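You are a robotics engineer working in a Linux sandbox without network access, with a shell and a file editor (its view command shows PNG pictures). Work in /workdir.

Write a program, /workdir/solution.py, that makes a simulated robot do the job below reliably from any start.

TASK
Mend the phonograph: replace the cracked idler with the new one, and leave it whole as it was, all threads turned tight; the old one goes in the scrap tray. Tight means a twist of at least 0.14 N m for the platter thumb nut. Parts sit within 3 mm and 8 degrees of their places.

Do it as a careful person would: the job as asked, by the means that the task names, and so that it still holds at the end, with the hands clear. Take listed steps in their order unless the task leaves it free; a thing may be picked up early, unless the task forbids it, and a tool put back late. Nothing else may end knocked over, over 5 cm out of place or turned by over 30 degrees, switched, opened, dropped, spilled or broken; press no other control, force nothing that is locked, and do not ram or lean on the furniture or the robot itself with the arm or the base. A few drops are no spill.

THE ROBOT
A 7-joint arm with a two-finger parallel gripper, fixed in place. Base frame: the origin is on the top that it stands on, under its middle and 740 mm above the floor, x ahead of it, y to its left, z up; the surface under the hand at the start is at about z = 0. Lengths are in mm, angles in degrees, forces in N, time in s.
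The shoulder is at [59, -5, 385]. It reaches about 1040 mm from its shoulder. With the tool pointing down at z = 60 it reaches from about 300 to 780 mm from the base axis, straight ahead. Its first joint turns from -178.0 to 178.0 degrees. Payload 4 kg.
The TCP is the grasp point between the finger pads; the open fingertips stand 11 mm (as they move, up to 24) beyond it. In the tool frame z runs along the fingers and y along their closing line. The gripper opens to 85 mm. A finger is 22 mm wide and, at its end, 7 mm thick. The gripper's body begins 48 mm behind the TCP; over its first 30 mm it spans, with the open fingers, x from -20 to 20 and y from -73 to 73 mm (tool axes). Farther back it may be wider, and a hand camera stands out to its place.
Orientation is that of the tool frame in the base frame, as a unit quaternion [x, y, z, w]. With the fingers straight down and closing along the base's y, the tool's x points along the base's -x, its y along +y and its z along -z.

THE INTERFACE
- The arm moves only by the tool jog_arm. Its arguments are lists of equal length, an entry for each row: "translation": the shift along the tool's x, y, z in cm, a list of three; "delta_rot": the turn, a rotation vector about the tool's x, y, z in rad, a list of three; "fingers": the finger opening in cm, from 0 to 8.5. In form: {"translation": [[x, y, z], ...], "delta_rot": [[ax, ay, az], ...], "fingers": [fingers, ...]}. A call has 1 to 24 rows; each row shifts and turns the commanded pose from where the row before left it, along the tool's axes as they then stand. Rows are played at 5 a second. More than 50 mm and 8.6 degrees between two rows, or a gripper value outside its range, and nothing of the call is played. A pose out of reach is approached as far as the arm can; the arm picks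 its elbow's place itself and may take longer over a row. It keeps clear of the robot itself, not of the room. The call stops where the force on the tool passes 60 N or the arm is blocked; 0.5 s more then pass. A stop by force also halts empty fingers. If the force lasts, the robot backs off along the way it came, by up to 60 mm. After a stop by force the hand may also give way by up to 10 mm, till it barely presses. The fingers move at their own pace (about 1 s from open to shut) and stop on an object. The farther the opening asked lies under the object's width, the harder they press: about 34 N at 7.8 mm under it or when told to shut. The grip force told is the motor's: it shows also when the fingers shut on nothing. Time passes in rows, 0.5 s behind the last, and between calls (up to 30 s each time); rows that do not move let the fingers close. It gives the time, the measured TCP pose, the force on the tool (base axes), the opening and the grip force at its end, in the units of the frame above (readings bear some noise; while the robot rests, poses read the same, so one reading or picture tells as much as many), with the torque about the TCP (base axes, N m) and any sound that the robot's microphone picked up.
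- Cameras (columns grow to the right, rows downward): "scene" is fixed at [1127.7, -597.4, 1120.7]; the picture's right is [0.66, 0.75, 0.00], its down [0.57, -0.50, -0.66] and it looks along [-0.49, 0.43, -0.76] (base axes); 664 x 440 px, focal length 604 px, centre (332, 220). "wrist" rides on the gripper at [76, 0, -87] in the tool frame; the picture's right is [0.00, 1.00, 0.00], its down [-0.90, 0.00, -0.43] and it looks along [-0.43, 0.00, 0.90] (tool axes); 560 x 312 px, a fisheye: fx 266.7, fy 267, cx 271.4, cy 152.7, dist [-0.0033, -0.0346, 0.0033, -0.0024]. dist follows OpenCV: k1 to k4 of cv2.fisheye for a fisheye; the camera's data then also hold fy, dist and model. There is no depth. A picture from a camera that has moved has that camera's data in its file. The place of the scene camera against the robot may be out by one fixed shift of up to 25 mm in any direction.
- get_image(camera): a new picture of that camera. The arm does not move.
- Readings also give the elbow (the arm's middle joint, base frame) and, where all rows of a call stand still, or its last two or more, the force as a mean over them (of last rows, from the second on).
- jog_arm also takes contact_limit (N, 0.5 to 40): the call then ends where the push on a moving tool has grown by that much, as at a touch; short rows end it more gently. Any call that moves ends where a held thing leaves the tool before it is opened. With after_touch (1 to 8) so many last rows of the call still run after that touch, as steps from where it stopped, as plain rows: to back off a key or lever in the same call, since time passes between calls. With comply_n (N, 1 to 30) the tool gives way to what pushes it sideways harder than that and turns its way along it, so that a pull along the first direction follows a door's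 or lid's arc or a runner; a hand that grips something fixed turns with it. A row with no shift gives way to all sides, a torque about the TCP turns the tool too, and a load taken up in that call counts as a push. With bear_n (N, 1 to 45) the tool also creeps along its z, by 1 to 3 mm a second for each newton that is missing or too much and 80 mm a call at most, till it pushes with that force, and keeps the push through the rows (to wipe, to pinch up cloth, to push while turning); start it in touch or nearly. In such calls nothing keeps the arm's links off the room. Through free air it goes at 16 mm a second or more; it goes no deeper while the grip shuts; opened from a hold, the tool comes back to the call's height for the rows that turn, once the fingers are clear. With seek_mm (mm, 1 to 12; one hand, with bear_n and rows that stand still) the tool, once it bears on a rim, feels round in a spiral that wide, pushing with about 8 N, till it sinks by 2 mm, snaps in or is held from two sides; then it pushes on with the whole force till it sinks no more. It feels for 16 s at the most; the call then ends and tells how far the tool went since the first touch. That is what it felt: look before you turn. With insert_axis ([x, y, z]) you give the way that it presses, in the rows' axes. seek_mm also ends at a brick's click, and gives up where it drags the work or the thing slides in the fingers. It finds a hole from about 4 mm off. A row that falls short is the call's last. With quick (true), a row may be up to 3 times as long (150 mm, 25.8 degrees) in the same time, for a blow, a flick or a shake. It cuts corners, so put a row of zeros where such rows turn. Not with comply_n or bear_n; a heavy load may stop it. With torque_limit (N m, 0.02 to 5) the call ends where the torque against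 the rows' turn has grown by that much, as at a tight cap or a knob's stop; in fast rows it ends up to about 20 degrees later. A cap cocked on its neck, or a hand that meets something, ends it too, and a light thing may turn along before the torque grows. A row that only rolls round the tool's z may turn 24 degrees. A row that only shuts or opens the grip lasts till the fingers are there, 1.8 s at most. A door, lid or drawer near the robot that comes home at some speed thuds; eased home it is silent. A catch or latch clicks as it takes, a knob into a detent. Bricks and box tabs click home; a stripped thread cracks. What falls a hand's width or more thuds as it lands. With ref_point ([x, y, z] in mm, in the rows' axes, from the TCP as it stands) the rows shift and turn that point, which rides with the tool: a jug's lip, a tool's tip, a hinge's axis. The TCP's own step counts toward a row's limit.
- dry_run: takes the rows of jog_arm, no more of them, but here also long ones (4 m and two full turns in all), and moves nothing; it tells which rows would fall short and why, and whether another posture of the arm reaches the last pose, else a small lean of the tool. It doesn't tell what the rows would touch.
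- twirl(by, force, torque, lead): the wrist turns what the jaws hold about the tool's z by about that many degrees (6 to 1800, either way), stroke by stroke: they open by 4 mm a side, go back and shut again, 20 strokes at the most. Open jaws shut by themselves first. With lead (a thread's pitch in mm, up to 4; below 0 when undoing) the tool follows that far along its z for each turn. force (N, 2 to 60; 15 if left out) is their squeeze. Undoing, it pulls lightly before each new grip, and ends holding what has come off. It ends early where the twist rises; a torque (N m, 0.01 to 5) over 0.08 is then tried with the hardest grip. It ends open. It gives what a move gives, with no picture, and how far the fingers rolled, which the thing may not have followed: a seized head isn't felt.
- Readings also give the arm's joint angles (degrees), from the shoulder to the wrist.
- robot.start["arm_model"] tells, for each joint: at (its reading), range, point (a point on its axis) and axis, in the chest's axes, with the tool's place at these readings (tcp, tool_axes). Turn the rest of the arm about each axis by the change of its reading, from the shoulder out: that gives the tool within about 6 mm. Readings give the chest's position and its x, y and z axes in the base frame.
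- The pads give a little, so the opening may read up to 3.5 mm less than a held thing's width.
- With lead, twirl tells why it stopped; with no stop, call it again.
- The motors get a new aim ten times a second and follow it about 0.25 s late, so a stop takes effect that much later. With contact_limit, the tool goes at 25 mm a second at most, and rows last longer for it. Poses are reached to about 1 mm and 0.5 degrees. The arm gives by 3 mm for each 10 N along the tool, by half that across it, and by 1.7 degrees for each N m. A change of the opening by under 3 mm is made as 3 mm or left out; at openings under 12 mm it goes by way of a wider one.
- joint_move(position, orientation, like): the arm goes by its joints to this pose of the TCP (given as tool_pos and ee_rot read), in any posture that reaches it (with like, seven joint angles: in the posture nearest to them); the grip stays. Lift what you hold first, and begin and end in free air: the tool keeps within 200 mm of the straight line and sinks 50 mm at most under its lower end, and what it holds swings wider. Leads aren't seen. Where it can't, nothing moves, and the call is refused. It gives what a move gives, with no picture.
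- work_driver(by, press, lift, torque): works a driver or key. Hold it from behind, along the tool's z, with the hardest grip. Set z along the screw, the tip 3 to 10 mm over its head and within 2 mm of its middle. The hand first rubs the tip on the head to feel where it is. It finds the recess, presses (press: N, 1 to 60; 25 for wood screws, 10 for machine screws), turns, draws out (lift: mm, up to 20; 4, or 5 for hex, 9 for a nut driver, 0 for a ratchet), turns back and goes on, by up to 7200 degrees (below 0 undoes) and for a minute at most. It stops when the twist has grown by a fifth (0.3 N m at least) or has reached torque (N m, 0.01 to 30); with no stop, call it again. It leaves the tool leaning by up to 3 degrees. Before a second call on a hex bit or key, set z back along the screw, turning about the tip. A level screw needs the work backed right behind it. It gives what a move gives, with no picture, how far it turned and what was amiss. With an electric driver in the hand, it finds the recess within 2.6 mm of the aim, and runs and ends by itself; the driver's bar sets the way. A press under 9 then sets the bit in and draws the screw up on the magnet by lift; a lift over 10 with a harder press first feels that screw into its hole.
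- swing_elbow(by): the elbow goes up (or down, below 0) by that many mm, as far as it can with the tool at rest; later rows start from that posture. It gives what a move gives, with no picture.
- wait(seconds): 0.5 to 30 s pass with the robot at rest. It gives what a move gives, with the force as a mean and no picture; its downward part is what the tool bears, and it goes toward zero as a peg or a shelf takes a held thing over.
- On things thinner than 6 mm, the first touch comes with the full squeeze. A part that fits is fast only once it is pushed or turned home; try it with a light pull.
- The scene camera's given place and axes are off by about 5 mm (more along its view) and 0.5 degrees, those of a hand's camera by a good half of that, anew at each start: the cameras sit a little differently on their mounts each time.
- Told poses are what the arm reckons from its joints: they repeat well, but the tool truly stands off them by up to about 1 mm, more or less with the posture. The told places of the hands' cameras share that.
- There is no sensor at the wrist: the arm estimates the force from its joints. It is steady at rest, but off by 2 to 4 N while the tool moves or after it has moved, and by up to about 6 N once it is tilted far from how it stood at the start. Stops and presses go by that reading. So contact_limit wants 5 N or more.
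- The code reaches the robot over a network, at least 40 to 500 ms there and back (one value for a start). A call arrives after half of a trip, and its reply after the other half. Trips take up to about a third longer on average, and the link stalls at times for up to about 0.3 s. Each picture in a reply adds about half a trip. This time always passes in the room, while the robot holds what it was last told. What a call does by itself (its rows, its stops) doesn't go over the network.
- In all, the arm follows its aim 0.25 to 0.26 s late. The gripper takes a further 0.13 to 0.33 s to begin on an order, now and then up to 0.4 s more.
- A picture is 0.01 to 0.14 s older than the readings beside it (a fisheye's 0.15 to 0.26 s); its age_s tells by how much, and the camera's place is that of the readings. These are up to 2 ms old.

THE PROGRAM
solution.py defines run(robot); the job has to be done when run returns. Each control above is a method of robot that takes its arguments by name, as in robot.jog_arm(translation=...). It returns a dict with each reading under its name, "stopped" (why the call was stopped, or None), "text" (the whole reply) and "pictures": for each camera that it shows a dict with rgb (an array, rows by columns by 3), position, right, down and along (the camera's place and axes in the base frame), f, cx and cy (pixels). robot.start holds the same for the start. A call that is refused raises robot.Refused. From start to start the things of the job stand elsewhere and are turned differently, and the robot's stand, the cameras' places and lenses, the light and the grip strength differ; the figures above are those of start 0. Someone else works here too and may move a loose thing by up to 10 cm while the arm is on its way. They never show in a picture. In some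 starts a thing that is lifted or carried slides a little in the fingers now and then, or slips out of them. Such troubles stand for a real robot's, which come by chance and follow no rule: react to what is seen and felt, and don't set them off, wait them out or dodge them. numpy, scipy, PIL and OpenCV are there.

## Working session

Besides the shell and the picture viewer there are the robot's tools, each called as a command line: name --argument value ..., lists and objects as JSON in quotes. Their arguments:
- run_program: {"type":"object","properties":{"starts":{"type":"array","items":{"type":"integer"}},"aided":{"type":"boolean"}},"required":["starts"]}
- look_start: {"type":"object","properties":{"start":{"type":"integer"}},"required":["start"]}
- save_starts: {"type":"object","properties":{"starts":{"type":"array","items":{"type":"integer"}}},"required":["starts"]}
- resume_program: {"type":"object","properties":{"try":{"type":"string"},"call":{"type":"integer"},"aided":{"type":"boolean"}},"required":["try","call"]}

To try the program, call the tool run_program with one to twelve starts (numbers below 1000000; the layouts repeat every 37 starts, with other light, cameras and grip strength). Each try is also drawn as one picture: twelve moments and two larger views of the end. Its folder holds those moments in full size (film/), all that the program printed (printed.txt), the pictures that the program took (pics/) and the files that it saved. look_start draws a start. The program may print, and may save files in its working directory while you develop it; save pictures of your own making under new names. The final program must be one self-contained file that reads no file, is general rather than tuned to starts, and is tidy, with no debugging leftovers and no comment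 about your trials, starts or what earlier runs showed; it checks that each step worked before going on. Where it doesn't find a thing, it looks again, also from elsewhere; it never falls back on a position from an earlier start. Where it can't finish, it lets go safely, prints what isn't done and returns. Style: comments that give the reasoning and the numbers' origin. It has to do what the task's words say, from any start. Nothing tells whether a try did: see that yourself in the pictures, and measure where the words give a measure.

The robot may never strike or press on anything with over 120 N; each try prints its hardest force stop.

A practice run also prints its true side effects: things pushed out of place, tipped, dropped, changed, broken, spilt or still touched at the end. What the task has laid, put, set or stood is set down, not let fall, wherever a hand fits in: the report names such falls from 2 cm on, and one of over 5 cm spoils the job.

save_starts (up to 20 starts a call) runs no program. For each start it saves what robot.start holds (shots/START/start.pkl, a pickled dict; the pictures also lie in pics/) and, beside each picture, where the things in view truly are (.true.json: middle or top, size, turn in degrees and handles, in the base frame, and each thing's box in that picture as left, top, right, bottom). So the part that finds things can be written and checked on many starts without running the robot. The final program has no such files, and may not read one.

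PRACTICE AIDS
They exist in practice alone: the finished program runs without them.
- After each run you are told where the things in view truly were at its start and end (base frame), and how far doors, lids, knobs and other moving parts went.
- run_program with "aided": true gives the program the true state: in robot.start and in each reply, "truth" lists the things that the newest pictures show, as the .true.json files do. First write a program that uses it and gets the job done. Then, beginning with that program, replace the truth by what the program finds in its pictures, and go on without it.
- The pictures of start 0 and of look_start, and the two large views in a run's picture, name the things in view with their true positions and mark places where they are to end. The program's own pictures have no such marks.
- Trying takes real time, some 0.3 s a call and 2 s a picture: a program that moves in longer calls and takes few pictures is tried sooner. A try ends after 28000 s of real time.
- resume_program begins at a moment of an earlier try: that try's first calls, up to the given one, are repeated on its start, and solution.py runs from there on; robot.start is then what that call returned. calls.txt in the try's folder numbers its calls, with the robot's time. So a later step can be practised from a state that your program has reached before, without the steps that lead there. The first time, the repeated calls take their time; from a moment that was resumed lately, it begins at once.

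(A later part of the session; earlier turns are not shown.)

View /workdir/v/m_scene_0.png

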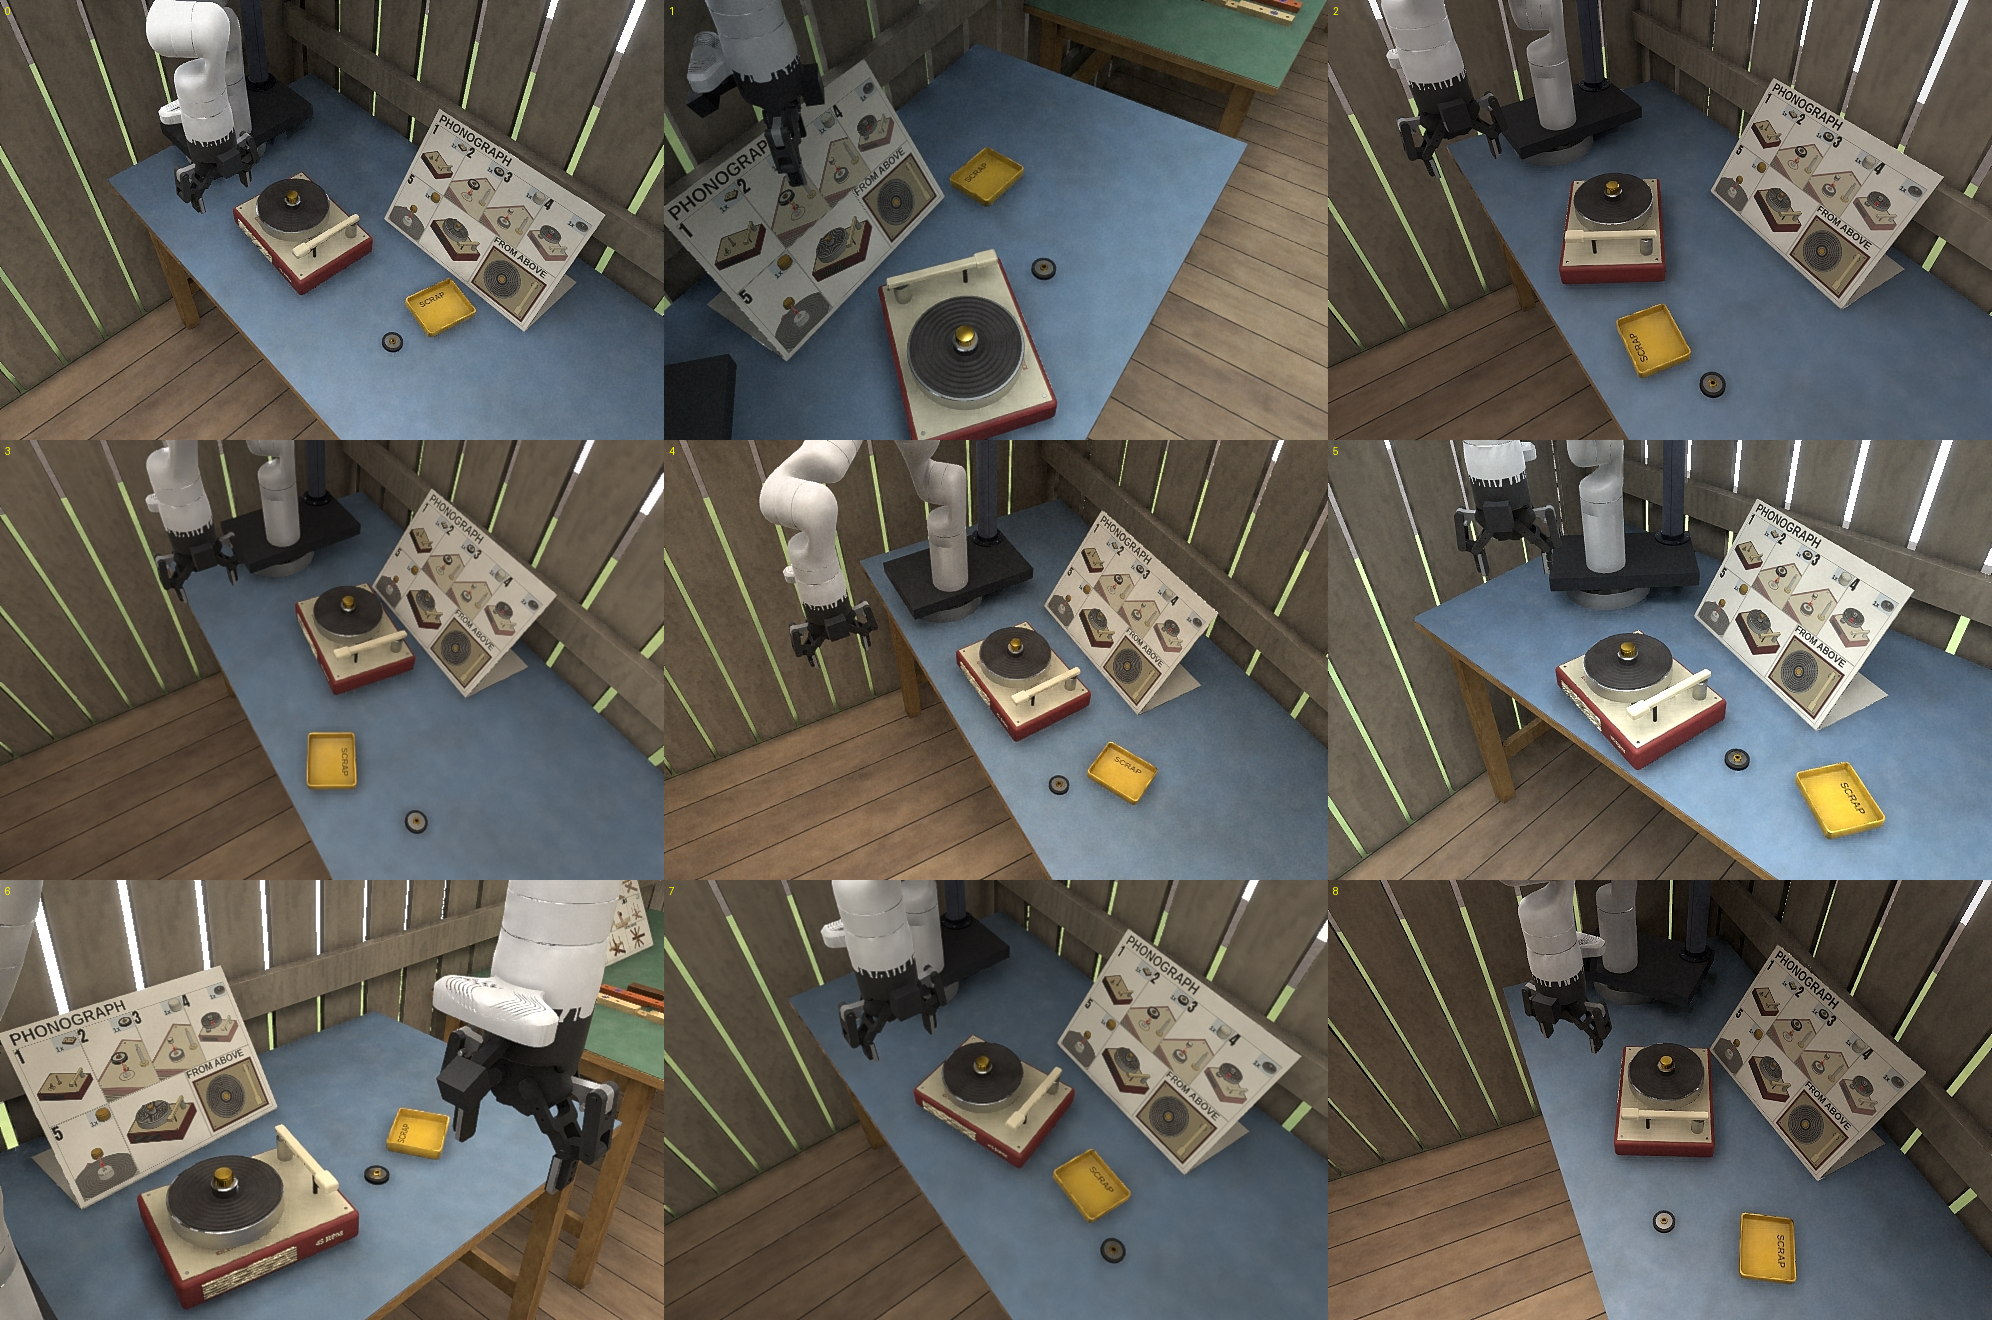

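View /workdir/v/m_scene_9.png

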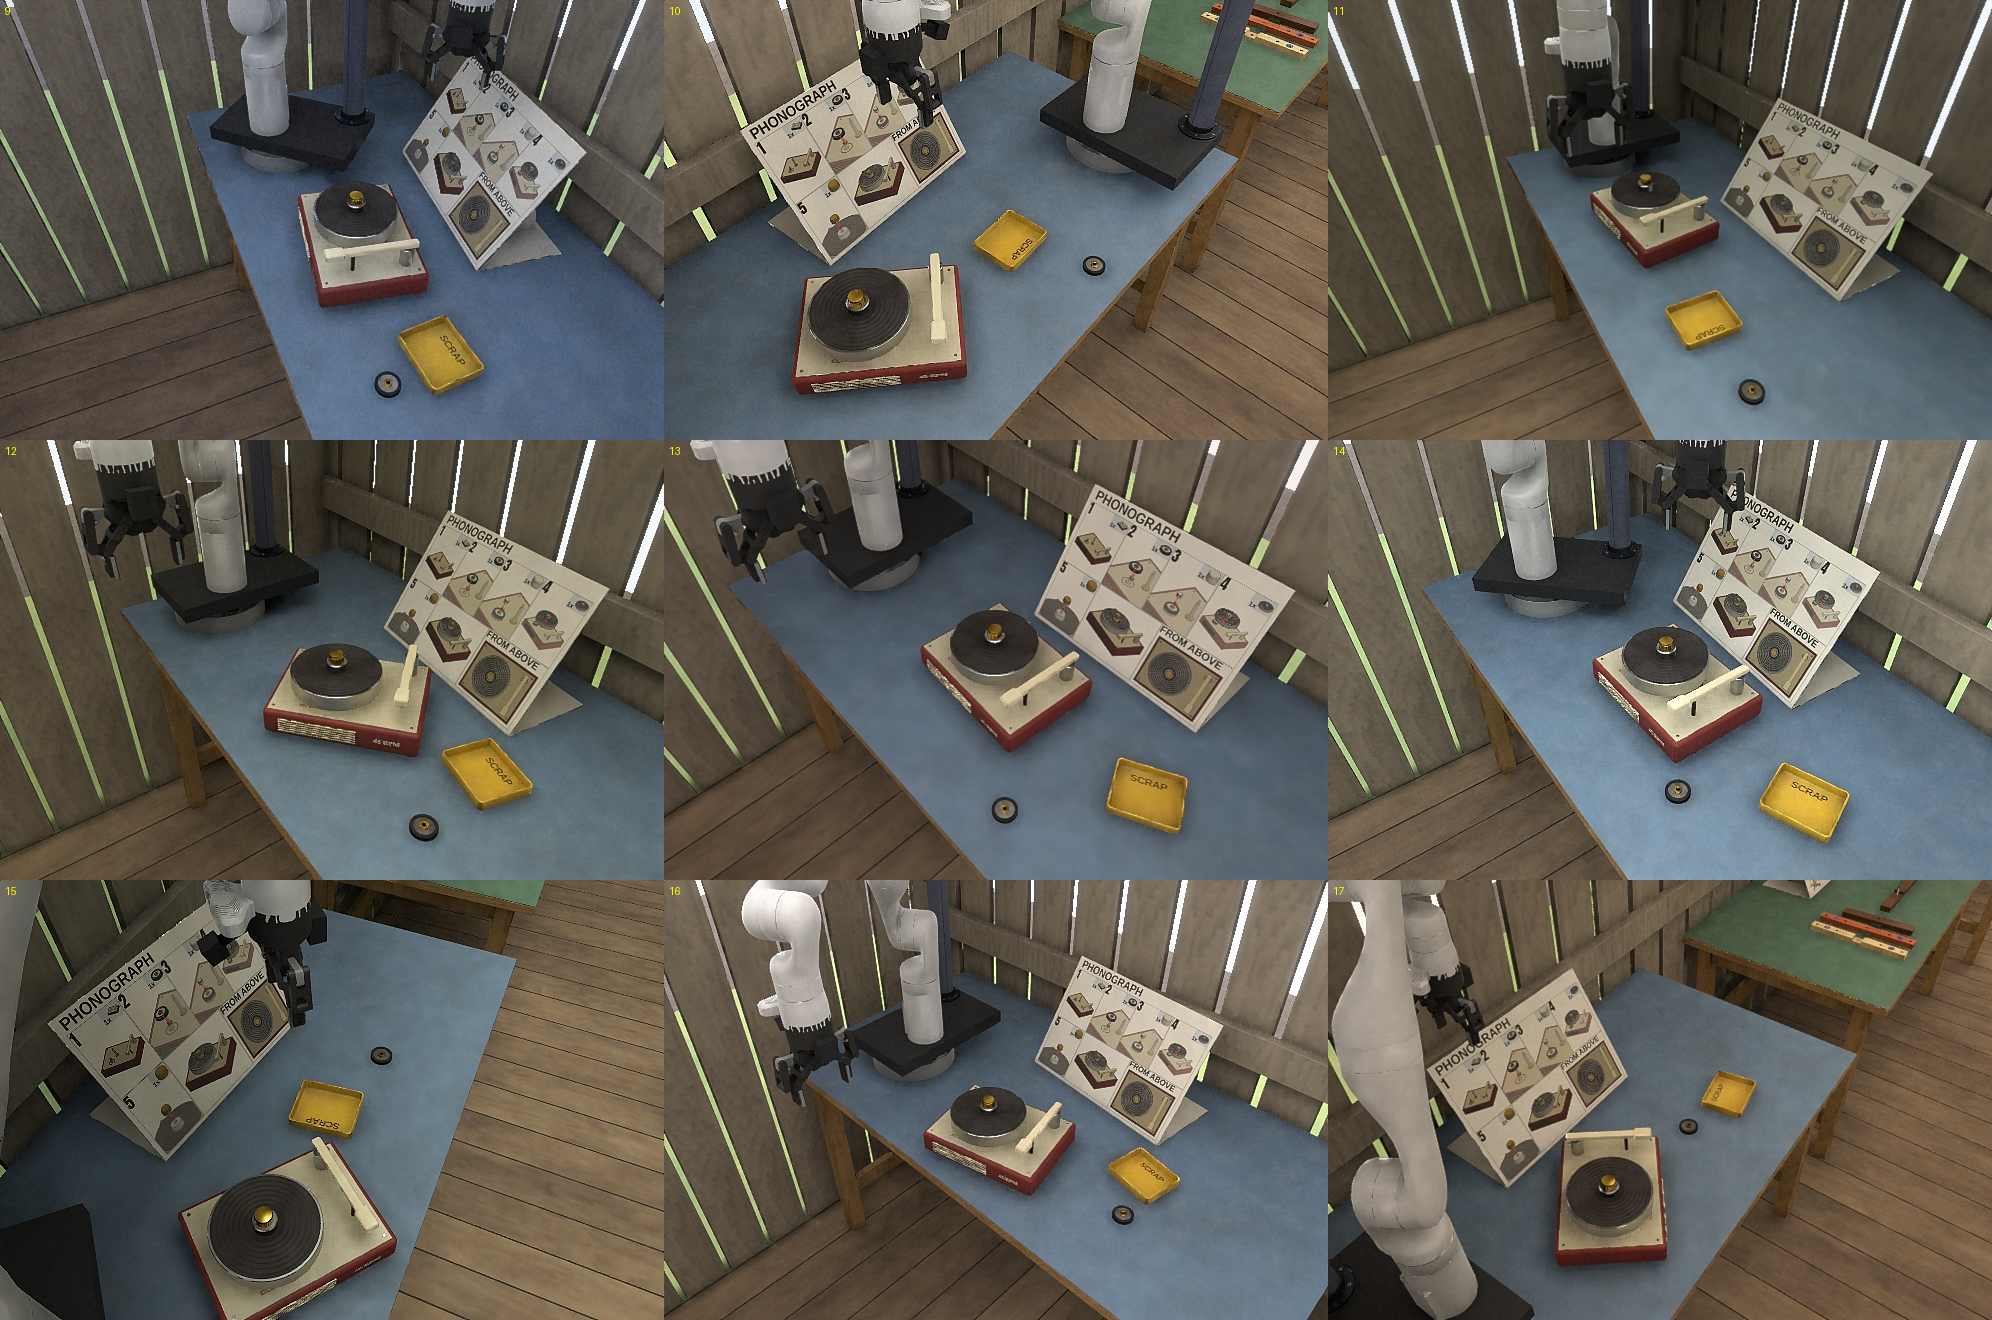

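```bash
cd /workdir && python3 - <<'E'
import pickle,numpy as np
from PIL import Image,ImageDraw
ims=[]
for s in range(18,37):
    d=pickle.load(open(f'shots/{s}/start.pkl','rb'))
    im=Image.fromarray(d['pictures']['scene']['rgb']).resize((400,265),Image.LANCZOS); ImageDraw.Draw(im).text((5,5),str(s),fill=(255,255,0)); ims.append(im)
M=Image.new('RGB',(2000,265*4))
for i,im in enumerate(ims): M.paste(im,((i%5)*400,(i//5)*265))
M.save('v/m2.png')
d=pickle.load(open(f'shots/6/start.pkl','rb'))
Image.fromarray(d['pictures']['scene']['rgb']).crop((0,70,380,440)).resize((1140,1110),Image.BICUBIC).save('v/l.png')
E
```

```text
(no output)
```

View /workdir/v/m2.png

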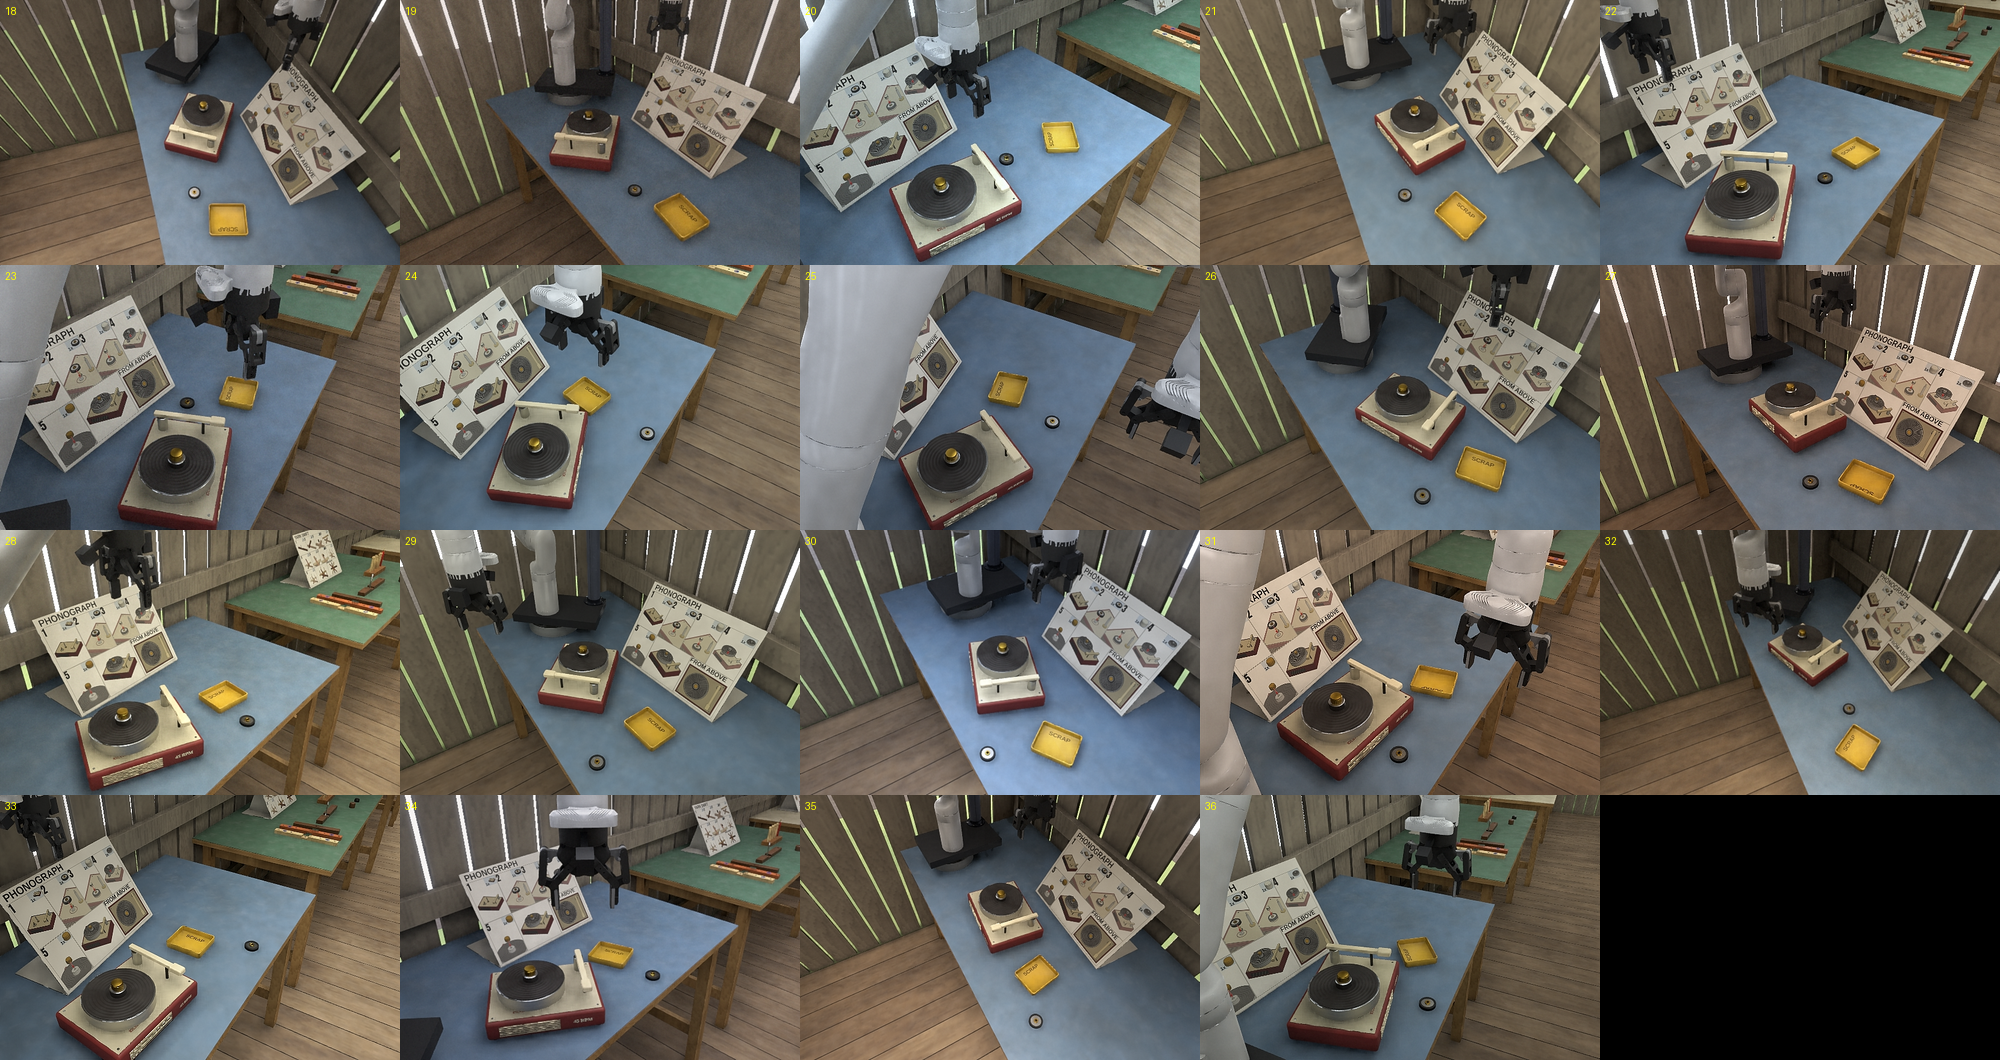

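View /workdir/v/l.png

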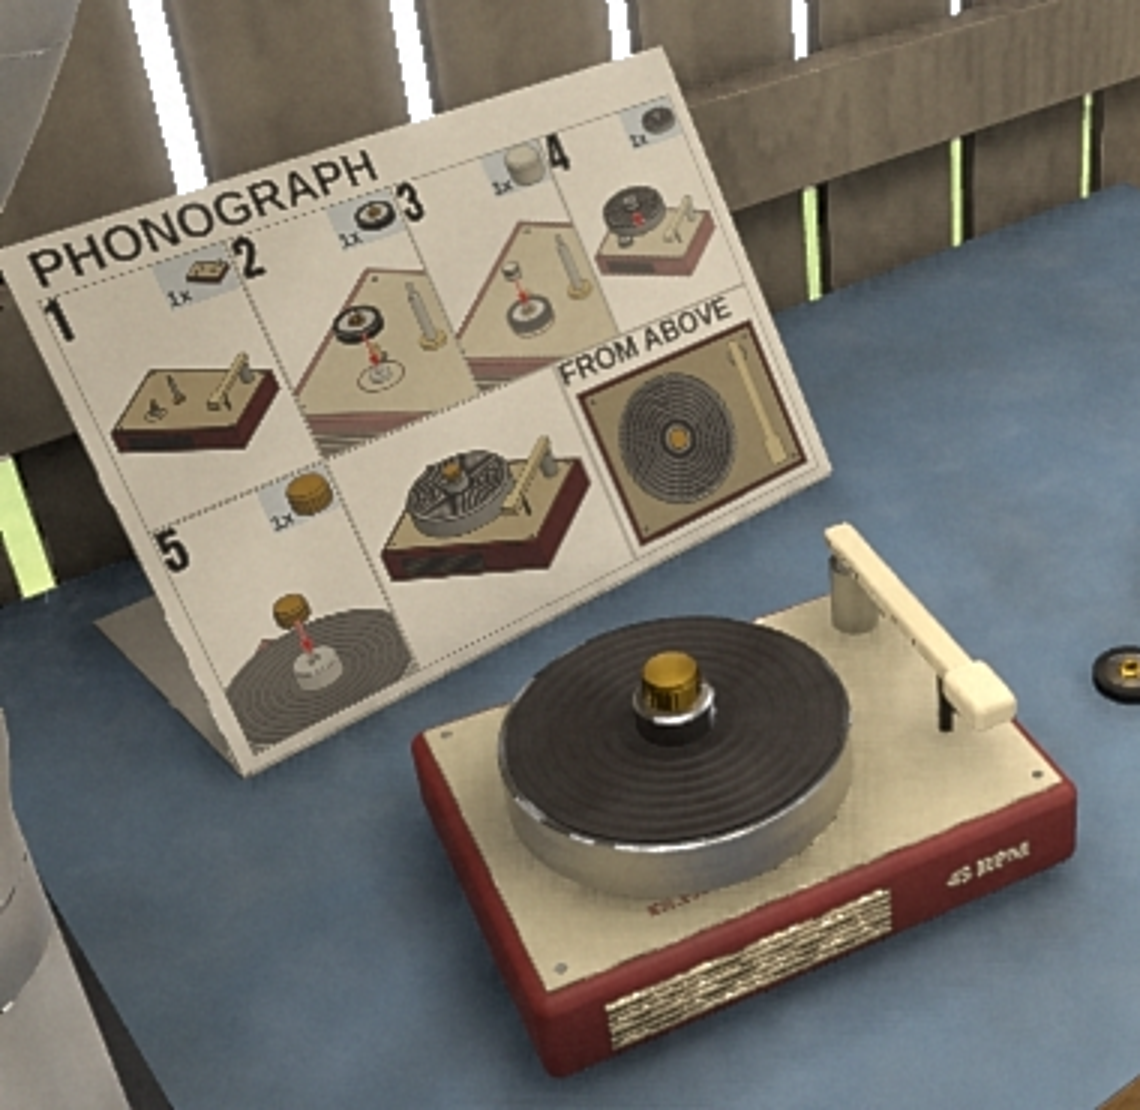

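```bash
cd /workdir && cat > lib0.py <<'E'
import numpy as np, cv2, json, pickle
from scipy.spatial.transform import Rotation as Rot

def down(yaw, tilt=0.0):
    """tool frame, fingers down; the camera looks towards heading yaw; tilt leans the fingers that way"""
    return (Rot.from_euler('z', yaw, degrees=True) * Rot.from_euler('y', 180 - tilt, degrees=True)).as_matrix()

class Arm:
    def __init__(s, robot):
        s.r = robot; s.last = robot.start; s.f = min(85, robot.start['grip_width']); s.n=0
    @property
    def p(s): return np.array(s.last['tool_pos'], float)
    @property
    def R(s): return Rot.from_quat(s.last['ee_rot']).as_matrix()
    def say(s, tag, full=False):
        l = s.last
        if full: print('##', tag, l['text'])
        else: print('##', tag, 't', l['time_s'], 'p', l['tool_pos'], 'q', l['ee_rot'], 'F', l['wrist_force'], 'M', l['moment'], 'w', l['grip_width'], l['grip_force'], 'stop', l['stopped'], list(l.get('pictures', {})))
    def call(s, name, **kw):
        s.last = getattr(s.r, name)(**kw); return s.last
    def go(s, p=None, R=None, f=None, step=40, still=0, **kw):
        p0, R0 = s.p, s.R
        p = p0 if p is None else np.array(p, float); R = R0 if R is None else R
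        if f is not None: s.f = f
        rv = Rot.from_matrix(R0.T @ R).as_rotvec()
        n = int(max(1, np.ceil(np.linalg.norm(p - p0) / step), np.ceil(np.degrees(np.linalg.norm(rv)) / 8)))
        T, D = [], []
        for i in range(n):
            Ri = R0 @ Rot.from_rotvec(rv * i / n).as_matrix()
            T.append((Ri.T @ (p - p0) / n / 10).tolist()); D.append((rv / n).tolist())
        T += [[0,0,0]]*still; D += [[0,0,0]]*still
        for i in range(0, len(T), 24):
            s.call('jog_arm', translation=T[i:i+24], delta_rot=D[i:i+24], fingers=[s.f/10]*len(T[i:i+24]), **kw)
            if s.last['stopped']: break
        return s.last
    def grip(s, f, n=2):
        s.f = f
        return s.call('jog_arm', translation=[[0,0,0]]*n, delta_rot=[[0,0,0]]*n, fingers=[f/10]*n)
    def pic(s, cam='wrist'):
        r = s.r.get_image(camera=cam); s.img = r
        return r['pictures'][cam]
def truth(r):
    t = r.get('truth')
    return t
E
cat > ex1.py <<'E'
def run(robot):
    a = Arm(robot)
    print(robot.start['truth'])
    print([x for x in dir(robot) if not x.startswith('_')])
    c = np.array([357., -46, 0])
    a.go([357,-46,300], down(0)); a.say('a', True); print(a.last.keys())
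    a.pic(); print(a.img['text'], a.img.keys(), a.img.get('truth'))
    a.go([357,-46,180], down(0)); a.say('b'); a.pic()
    a.go([357,-46,150], down(0)); a.say('b'); a.pic()
    a.go([357,-46,121], down(0), f=50, step=10); a.say('c'); a.pic()
    a.grip(20); a.say('grip')
    a.grip(40); a.say('open')
    a.call('twirl', by=-1800, force=30, lead=-1.5); a.say('twirl', True); a.pic()
    a.pic('scene')
E
cat lib0.py ex1.py > solution.py
```

```text
(no output)
```

run_program --starts '[0]' --aided true

```text
start 0: the program ran to its end; ended at 77 s after 13 calls; force stops 0; side effects: none; picture: runs/004_start0/film.png
truly, at the start (base frame, mm): phonograph deck middle [387.0, -48.0, 61.0], turned -4.0 degrees; new idler middle [731.0, -88.0, 6.0], turned 80.0 degrees; phonograph platter middle [357.0, -46.0, 87.0], turned -4.0 degrees; platter thumb nut middle [357.0, -46.0, 120.0], turned -4.0 degrees; scrap tray top [742.0, 46.0, 4.0], turned 76.0 degrees
truly, at the end (base frame, mm): phonograph deck middle [387.0, -48.0, 61.0], turned -4.0 degrees; new idler middle [731.0, -88.0, 6.0], turned 80.0 degrees; phonograph platter middle [357.0, -46.0, 87.0], turned 125.0 degrees; platter thumb nut middle [357.0, -46.0, 120.0], turned -4.0 degrees; scrap tray top [742.0, 46.0, 4.0], turned 76.0 degrees; scrap tray middle [742.0, 46.0, 11.0], turned 76.0 degrees; phonograph leaflet middle [688.0, 234.0, 133.0], turned 0.0 degrees
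6.0], 'yaw': 76.0}]
['Refused', 'start']
## a time_s: 2.1
tool_pos: [356.9, -45.2, 300.4]
ee_rot: [-0.001, 1.0, -0.001, 0.0]
wrist_force: [-0.4, 0.4, -1.5]
moment: [-0.14, -0.05, 0.02]
grip_width: 85.0
grip_force: 0.0
joint angles: [12.4, 6.9, 23.7, 121.4, -3.4, 52.3, -166.7]
elbow: [113.2, 6.1, 801.9]
joints allow a turn about the tool's z of: [10.0, -350.0]
chest position: [0.0, -0.1, 384.8]
chest axes: [[1.0, 0.0, 0.0], [0.0, 1.0, 0.0], [0.0, 0.0, 1.0]]
dict_keys(['stopped', 'text', 'time_s', 'tool_pos', 'ee_rot', 'wrist_force', 'moment', 'grip_width', 'grip_force', 'joint angles', 'elbow', "joints allow a turn about the tool's z of", 'chest position', 'chest axes', 'truth', 'pictures'])
taken dict_keys(['stopped', 'text', 'taken', 'truth', 'pictures']) [{'name': 'phonograph deck', 'centre': [387.0, -48.0, 61.0], 'size': [280.0, 210.0, 121.0], 'yaw': -4.0, 'tilt': 0, 'foot_top_z': [0.0, 121.0]}, {'name': 'new idler', 'centre': [731.0, -88.0, 6.0], 'size': [44.0, 44.0, 12.0], 'yaw': 80.0, 'tilt': 0, 'foot_top_z': [0.0, 12.0]}, {'name': 'phonograph platter', 'centre': [357.0, -46.0, 87.0], 'size': [170.0, 170.0, 48.0], 'yaw': -4.0, 'tilt': 0, 'foot_top_z': [63.0, 111.0]}, {'name': 'platter thumb nut', 'centre': [357.0, -46.0, 120.0], 'size': [28.0, 28.0, 17.0], 'yaw': -4.0, 'tilt': 0, 'foot_top_z': [111.0, 128.0]}, {'name': 'scrap tray', 'top': [742.0, 46.0, 4.0], 'size': [106.0, 86.0], 'yaw': 76.0}]
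## b t 3.6 p [356.1, -46.7, 179.4] q [0.0, 1.0, 0.0, -0.001] F [0.1, 0.8, -0.4] M [-0.21, -0.06, -0.1] w 85.0 0.1 stop None []
## b t 4.6 p [357.5, -45.9, 150.6] q [0.0, 1.0, 0.0, 0.0] F [0.0, 0.0, -0.7] M [-0.02, -0.07, -0.05] w 85.0 0.0 stop None []
## c t 5.8 p [356.9, -46.1, 120.7] q [0.0, 1.0, 0.0, -0.001] F [-0.9, -0.8, -2.3] M [0.14, -0.23, 0.09] w 50.3 0.1 stop None []
## grip t 7.5 p [356.8, -46.0, 120.9] q [0.0, 1.0, 0.0, 0.0] F [-0.9, -0.4, -2.1] M [0.13, -0.25, 0.08] w 37.8 33.1 stop None []
## open t 8.9 p [356.8, -46.1, 120.9] q [0.0, 1.0, 0.0, 0.0] F [-1.0, -0.6, -2.0] M [0.13, -0.25, 0.07] w 40.6 0.0 stop None []
## twirl time_s: 77.3
tool_pos: [357.0, -46.4, 123.1]
ee_rot: [0.428, 0.904, 0.0, 0.002]
wrist_force: [-0.4, 0.3, -2.1]
mean force: [-0.38, 0.36, -2.05]
moment: [-0.12, -0.05, 0.08]
grip_width: 57.7
grip_force: 0.1
joint angles: [-38.3, 40.7, -40.5, 133.0, 63.3, 28.4, 74.6]
elbow: [267.9, -174.1, 707.2]
chest position: [0.0, -0.1, 384.8]
chest axes: [[1.0, 0.0, 0.0], [0.0, 1.0, 0.0], [0.0, 0.0, 1.0]]
fingers rolled: -850.0
strokes: 5
```

```bash
cd /workdir && ls runs/004_start0 runs/004_start0/*/; cat runs/004_start0/calls.txt | cut -c1-250; cat > mm.py <<'E'
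import sys
from PIL import Image,ImageDraw
# mm.py out cols scale files...
out,cols,sc=sys.argv[1],int(sys.argv[2]),float(sys.argv[3]); fs=sys.argv[4:]
ims=[Image.open(f).convert('RGB') for f in fs]
ims=[i.resize((int(i.width*sc),int(i.height*sc)),Image.BICUBIC) for i in ims]
w=max(i.width for i in ims);h=max(i.height for i in ims)
M=Image.new('RGB',(w*cols,h*((len(ims)+cols-1)//cols)))
for k,(i,f) in enumerate(zip(ims,fs)):
    ImageDraw.Draw(i).text((5,5),f.replace('runs/','').replace('/pics',''),fill=(255,255,0)); M.paste(i,((k%cols)*w,(k//cols)*h))
M.save(out)
E
python3 mm.py v/a.png 2 1.7 runs/004_start0/pics/00[1-4]_wrist.png
```

```text
runs/004_start0:
calls.txt
film
film.png
pics
printed.txt
solution.py

runs/004_start0/film/:
00_0s.png
01_0s.png
02_6s.png
03_6s.png
04_6s.png
05_77s.png
06_77s.png
07_77s.png
08_77s.png
09_77s.png
10_77s.png
11_77s.png

runs/004_start0/pics/:
000_scene.json
000_scene.png
000_wrist.json
000_wrist.png
002_wrist.json
002_wrist.png
004_wrist.json
004_wrist.png
006_wrist.json
006_wrist.png
009_wrist.json
009_wrist.png
014_wrist.json
014_wrist.png
015_scene.json
015_scene.png
1 2.1 s jog_arm
2 2.2 s get_image
3 3.6 s jog_arm
4 3.6 s get_image
5 4.6 s jog_arm
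6 4.6 s get_image
7 5.8 s jog_arm
8 5.9 s get_image
9 7.5 s jog_arm
10 8.9 s jog_arm
11 77.3 s twirl
12 77.3 s get_image
13 77.4 s get_image
```

View /workdir/v/a.png

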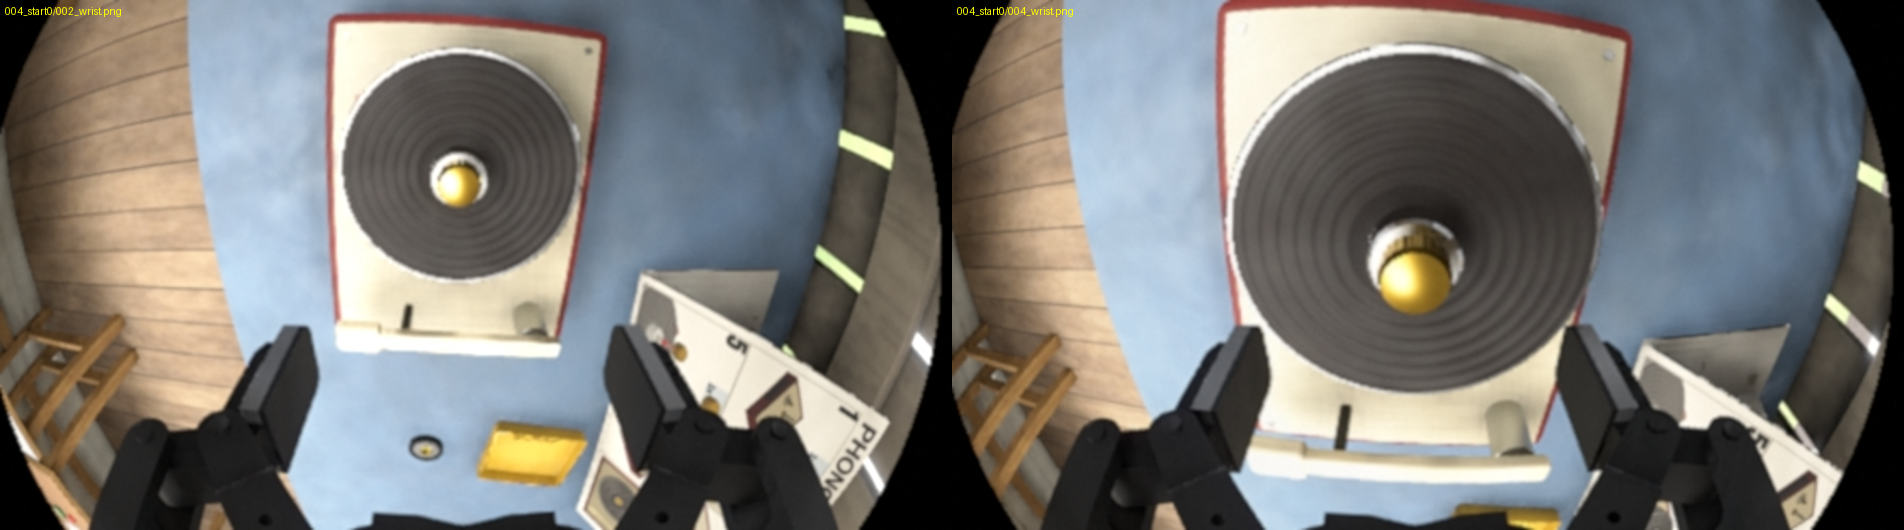

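```bash
cd /workdir && cat > ex1.py <<'E'
def tr(r):
    for t in r.get('truth',[]): print('    ',t)
def run(robot):
    a = Arm(robot)
    a.go([400,-100,330], down(-90)); a.say('a')
    a.go([357,-46,250], down(180)); a.say('a', True)
    a.pic()
    a.go([357,-46,170], down(180),f=50); a.say('b'); a.pic()
    a.go([357,-46,136], down(180), f=50, step=10); a.say('c'); a.pic()
    a.grip(20); a.say('grip'); a.pic()
    a.call('twirl', by=-1800, force=30, lead=-1.5); a.say('twirl', True); a.pic(); tr(a.img)
    a.pic('scene')
E
cat lib0.py ex1.py > solution.py
```

```text
(no output)
```

run_program --starts '[0]' --aided true

```text
start 0: the program ran to its end; ended at 11 s after 12 calls; force stops 0; side effects: none; picture: runs/005_start0/film.png
truly, at the start (base frame, mm): phonograph deck middle [387.0, -48.0, 61.0], turned -4.0 degrees; new idler middle [731.0, -88.0, 6.0], turned 80.0 degrees; phonograph platter middle [357.0, -46.0, 87.0], turned -4.0 degrees; platter thumb nut middle [357.0, -46.0, 120.0], turned -4.0 degrees; scrap tray top [742.0, 46.0, 4.0], turned 76.0 degrees
truly, at the end (base frame, mm): phonograph deck middle [387.0, -48.0, 61.0], turned -4.0 degrees; new idler middle [731.0, -88.0, 6.0], turned 80.0 degrees; phonograph platter middle [357.0, -46.0, 87.0], turned -4.0 degrees; platter thumb nut middle [357.0, -46.0, 120.0], turned -4.0 degrees; scrap tray top [742.0, 46.0, 4.0], turned 76.0 degrees
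## a t 3.3 p [401.0, -100.0, 330.1] q [0.708, 0.706, 0.0, 0.001] F [-0.8, -0.1, -1.4] M [-0.06, -0.24, 0.07] w 85.0 0.1 stop None []
## a time_s: 4.1
tool_pos: [398.3, -99.8, 328.9]
ee_rot: [0.714, 0.7, 0.001, 0.001]
wrist_force: [0.1, -0.6, -2.4]
moment: [0.05, -0.06, -0.04]
grip_width: 85.0
grip_force: 0.1
joint angles: [28.6, 73.7, 128.7, 110.7, -57.8, 117.5, -175.3]
elbow: [423.0, 180.1, 498.1]
out of reach, approached as far as the arm can: row 1 (row 1: joint 6, 7 at its end (1 is at the shoulder); short by 7.0 mm and 6.0 degrees)
joints allow a turn about the tool's z of: [0.0, -360.0]
chest position: [0.0, -0.1, 384.8]
chest axes: [[1.0, 0.0, 0.0], [0.0, 1.0, 0.0], [0.0, 0.0, 1.0]]
## b t 5.4 p [397.5, -100.5, 327.8] q [0.717, 0.697, 0.001, 0.0] F [-0.1, -0.3, -1.9] M [-0.02, -0.09, -0.1] w 50.3 0.0 stop None []
## c t 6.3 p [395.9, -100.1, 325.3] q [0.72, 0.694, 0.001, 0.0] F [0.0, -0.5, -0.2] M [-0.02, -0.07, -0.03] w 50.3 0.1 stop None []
## grip t 7.9 p [395.9, -100.1, 325.2] q [0.72, 0.694, 0.001, 0.0] F [0.1, -0.7, -0.3] M [0.01, -0.07, -0.03] w 20.3 0.1 stop None []
## twirl time_s: 10.6
tool_pos: [396.0, -100.1, 325.2]
ee_rot: [0.72, 0.694, 0.001, 0.0]
wrist_force: [-0.1, -0.5, -0.3]
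mean force: [0.05, -0.64, -0.23]
moment: [-0.02, -0.09, -0.03]
grip_width: 0.0
grip_force: 25.2
joint angles: [28.5, 74.0, 128.6, 111.5, -57.7, 117.3, -175.6]
elbow: [424.0, 180.1, 496.0]
chest position: [0.0, -0.1, 384.8]
chest axes: [[1.0, 0.0, 0.0], [0.0, 1.0, 0.0], [0.0, 0.0, 1.0]]
fingers rolled: 0.0
strokes: 0
stopped: the jaws are shut, and hold nothing
     {'name': 'phonograph deck', 'centre': [387.0, -48.0, 61.0], 'size': [280.0, 210.0, 121.0], 'yaw': -4.0, 'tilt': 0, 'foot_top_z': [0.0, 121.0]}
     {'name': 'new idler', 'centre': [731.0, -88.0, 6.0], 'size': [44.0, 44.0, 12.0], 'yaw': 80.0, 'tilt': 0, 'foot_top_z': [0.0, 12.0]}
     {'name': 'phonograph platter', 'centre': [357.0, -46.0, 87.0], 'size': [170.0, 170.0, 48.0], 'yaw': -4.0, 'tilt': 0, 'foot_top_z': [63.0, 111.0]}
     {'name': 'platter thumb nut', 'centre': [357.0, -46.0, 120.0], 'size': [28.0, 28.0, 17.0], 'yaw': -4.0, 'tilt': 0, 'foot_top_z': [111.0, 128.0]}
     {'name': 'scrap tray', 'top': [742.0, 46.0, 4.0], 'size': [106.0, 86.0], 'yaw': 76.0}
```

```bash
cd /workdir && cat >> lib0.py <<'E'

class Kin:
    def __init__(s, start):
        m = start['arm_model']
        s.at = np.array(m['at']); s.rng = np.array(m['range']); s.pt = np.array(m['point']); s.ax = np.array(m['axis'])
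        s.ax /= np.linalg.norm(s.ax, axis=1)[:, None]
        s.tcp = np.array(m['tcp']); s.axes = np.array(m['tool_axes']).T
        s.chest = np.array(start['chest position'])
    def fk(s, q):
        R = np.eye(3); t = np.zeros(3); P=[]; A=[]
        for i in range(7):
            P.append(R @ s.pt[i] + t + s.chest); A.append(R @ s.ax[i])
            Ri = Rot.from_rotvec(s.ax[i] * np.radians(q[i] - s.at[i])).as_matrix()
            t = t + R @ (s.pt[i] - Ri @ s.pt[i]); R = R @ Ri
        return R @ s.tcp + t + s.chest, R @ s.axes, np.array(P), np.array(A)
    def ik(s, p, R):
        az = np.degrees(np.arctan2(p[1], p[0]-60))
        yaw = np.degrees(np.arctan2(R[1,1], R[0,1])) - 90
        q = np.array([az, 30, 0, 90, 0, 60, (yaw - az) % 360 - 180])
        for _ in range(60):
            pp, RR, P, A = s.fk(q)
            e = np.r_[p - pp, 300 * Rot.from_matrix(R @ RR.T).as_rotvec()]
            J = np.r_[np.cross(A, pp - P).T, 300 * A.T]; J[:, 2] = 0
            dq = np.degrees(J.T @ np.linalg.solve(J @ J.T + 100 * np.eye(6), e))
            q = np.clip(q + np.clip(dq, -15, 15), s.rng[:, 0], s.rng[:, 1])
            if np.linalg.norm(e) < .1: break
        return q, np.linalg.norm(e)
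def jm(a, K, p, R):
    q, e = K.ik(np.array(p, float), R)
    a.call('joint_move', position=list(map(float, p)), orientation=Rot.from_matrix(R).as_quat().tolist(), like=q.tolist())
    return q
E
python3 - <<'E'
from lib0 import *
d=pickle.load(open('shots/0/start.pkl','rb')); K=Kin(d)
print(K.fk([28.6, 73.7, 128.7, 110.7, -57.8, 117.5, -175.3])[0], K.fk([12.4, 6.9, 23.7, 121.4, -3.4, 52.3, -166.7])[0])
print(K.fk([0]*7)[2].round(1),K.fk([0]*7)[0])
for z in (20,150,250,350,450):
  for t in (0,10,20,30):
    ok=[]
    for x in range(150,1000,5):
        R=(Rot.from_euler('y',-t,degrees=True).as_matrix())@down(180)
        q,e=K.ik(np.array([x,0,z]),R)
        if e<1 and q[3]>10: ok.append(x)
    print(z,t,min(ok),max(ok),R[:,2].round(2))
E
```

```text
[ 398.43221908 -100.25841267  329.02285288] [356.62743983 -45.55096805 300.31435662]
[[ 6.0000e+01 -1.0000e-01  2.5650e+02]
 [ 6.0000e+01 -5.5000e+00  3.8480e+02]
 [ 6.0000e+01 -1.1900e+01  5.9520e+02]
 [ 6.0100e+01 -5.5000e+00  8.0560e+02]
 [ 6.0100e+01  9.0000e-01  1.0140e+03]
 [ 6.0100e+01  1.1000e+00  1.1199e+03]
 [ 6.0200e+01  1.2000e+00  1.2873e+03]] [6.02494146e+01 1.22960522e+00 1.42942468e+03]
20 0 300 790 [-0.  0. -1.]
20 10 350 840 [ 0.17  0.   -0.98]
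20 20 400 890 [ 0.34  0.   -0.94]
20 30 440 940 [ 0.5   0.   -0.87]
150 0 295 785 [-0.  0. -1.]
150 10 350 840 [ 0.17  0.   -0.98]
150 20 405 895 [ 0.34  0.   -0.94]
150 30 460 945 [ 0.5   0.   -0.87]
250 0 230 770 [-0.  0. -1.]
250 10 290 825 [ 0.17  0.   -0.98]
250 20 355 880 [ 0.34  0.   -0.94]
250 30 420 930 [ 0.5   0.   -0.87]
350 0 150 735 [-0.  0. -1.]
350 10 150 790 [ 0.17  0.   -0.98]
350 20 150 850 [ 0.34  0.   -0.94]
350 30 285 905 [ 0.5   0.   -0.87]
450 0 150 685 [-0.  0. -1.]
450 10 150 745 [ 0.17  0.   -0.98]
450 20 150 805 [ 0.34  0.   -0.94]
450 30 150 865 [ 0.5   0.   -0.87]
```

```bash
cd /workdir && cat > ex1.py <<'E'
def tr(r):
    for t in r.get('truth',[]): print('    ',t)
def run(robot):
    a = Arm(robot); K=Kin(robot.start)
    print(jm(a,K,[400,-46,330], down(180))); a.say('a',True)
    a.go([357,-46,250], down(180)); a.say('a')
    a.pic()
    a.go([357,-46,170], down(180),f=50); a.say('b'); a.pic()
    a.go([357,-46,136], down(180), f=50, step=10); a.say('c'); a.pic()
    a.grip(20); a.say('grip'); a.pic()
    a.call('twirl', by=-1800, force=30, lead=-1.5); a.say('twirl', True); a.pic(); tr(a.img)
    a.pic('scene')
E
cat lib0.py ex1.py > solution.py
```

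```text
(no output)
```

run_program --starts '[0]' --aided true

```text
start 0: the program ran to its end; ended at 86 s after 12 calls; force stops 0; side effects: none; picture: runs/006_start0/film.png
truly, at the start (base frame, mm): phonograph deck middle [387.0, -48.0, 61.0], turned -4.0 degrees; new idler middle [731.0, -88.0, 6.0], turned 80.0 degrees; phonograph platter middle [357.0, -46.0, 87.0], turned -4.0 degrees; platter thumb nut middle [357.0, -46.0, 120.0], turned -4.0 degrees; scrap tray top [742.0, 46.0, 4.0], turned 76.0 degrees
truly, at the end (base frame, mm): phonograph deck middle [387.0, -48.0, 61.0], turned -4.0 degrees; new idler middle [731.0, -88.0, 6.0], turned 80.0 degrees; phonograph platter middle [357.0, -46.0, 87.0], turned -4.0 degrees; platter thumb nut middle [357.0, -46.0, 122.0], turned 27.0 degrees; scrap tray top [742.0, 46.0, 4.0], turned 76.0 degrees; scrap tray middle [742.0, 46.0, 11.0], turned 76.0 degrees; phonograph leaflet middle [688.0, 234.0, 133.0], turned 0.0 degrees
[-7.90280119e+00  9.91687945e+00  0.00000000e+00  1.10634666e+02
  1.86194175e-03  5.94380272e+01  7.90306918e+00]
## a time_s: 7.9
tool_pos: [400.1, -46.1, 330.4]
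ee_rot: [1.0, -0.002, 0.002, 0.0]
wrist_force: [0.0, -0.9, -1.3]
moment: [0.06, -0.15, 0.2]
grip_width: 85.0
grip_force: 0.1
joint angles: [-10.3, 9.8, -2.7, 110.7, 0.5, 59.3, 7.1]
elbow: [129.2, -18.0, 799.0]
chest position: [0.0, -0.1, 384.8]
chest axes: [[1.0, 0.0, 0.0], [0.0, 1.0, 0.0], [0.0, 0.0, 1.0]]
## a t 9.1 p [356.4, -46.7, 249.3] q [1.0, 0.001, -0.001, 0.0] F [-0.1, 0.9, -1.4] M [-0.08, 0.03, 0.06] w 85.0 0.1 stop None []
## b t 10.6 p [356.8, -45.5, 170.2] q [1.0, 0.001, -0.001, 0.0] F [-0.9, -0.3, -0.7] M [0.05, -0.1, 0.11] w 50.3 0.0 stop None []
## c t 12.2 p [357.4, -45.8, 136.2] q [1.0, 0.001, -0.001, 0.0] F [-0.2, -0.3, -2.0] M [-0.01, -0.05, 0.07] w 50.3 0.1 stop None []
## grip t 14.3 p [357.3, -45.9, 136.3] q [1.0, 0.002, -0.001, 0.0] F [-0.3, -0.4, -1.8] M [-0.01, -0.05, 0.07] w 28.1 32.4 stop None []
## twirl time_s: 85.8
tool_pos: [356.6, -45.7, 138.7]
ee_rot: [-0.345, 0.939, -0.002, 0.002]
wrist_force: [0.0, 0.1, -1.0]
mean force: [0.09, 0.05, -1.09]
moment: [-0.04, -0.08, 0.01]
grip_width: 42.9
grip_force: 0.0
joint angles: [-47.2, 44.4, -55.1, 132.4, 66.4, 39.0, 161.4]
elbow: [252.0, -219.2, 688.8]
chest position: [0.0, -0.1, 384.8]
chest axes: [[1.0, 0.0, 0.0], [0.0, 1.0, 0.0], [0.0, 0.0, 1.0]]
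fingers rolled: -761.0
strokes: 6
     {'name': 'phonograph deck', 'centre': [387.0, -48.0, 61.0], 'size': [280.0, 210.0, 121.0], 'yaw': -4.0, 'tilt': 0, 'foot_top_z': [0.0, 121.0]}
     {'name': 'new idler', 'centre': [731.0, -88.0, 6.0], 'size': [44.0, 44.0, 12.0], 'yaw': 80.0, 'tilt': 0, 'foot_top_z': [0.0, 12.0]}
     {'name': 'phonograph platter', 'centre': [357.0, -46.0, 87.0], 'size': [170.0, 170.0, 48.0], 'yaw': -4.0, 'tilt': 0, 'foot_top_z': [63.0, 111.0]}
     {'name': 'platter thumb nut', 'centre': [357.0, -46.0, 122.0], 'size': [28.0, 28.0, 17.0], 'yaw': 27.0, 'tilt': 0, 'foot_top_z': [114.0, 131.0]}
     {'name': 'scrap tray', 'top': [742.0, 46.0, 4.0], 'size': [106.0, 86.0], 'yaw': 76.0}
     {'name': 'scrap tray', 'centre': [742.0, 46.0, 11.0], 'size': [120.0, 100.0, 22.0], 'yaw': 76.0, 'tilt': 0, 'foot_top_z': [0.0, 22.0]}
     {'name': 'phonograph leaflet', 'centre': [688.0, 234.0, 133.0], 'size': [420.0, 193.0, 265.0], 'yaw': 0.0, 'tilt': 0, 'foot_top_z': [0.0, 265.0]}
```

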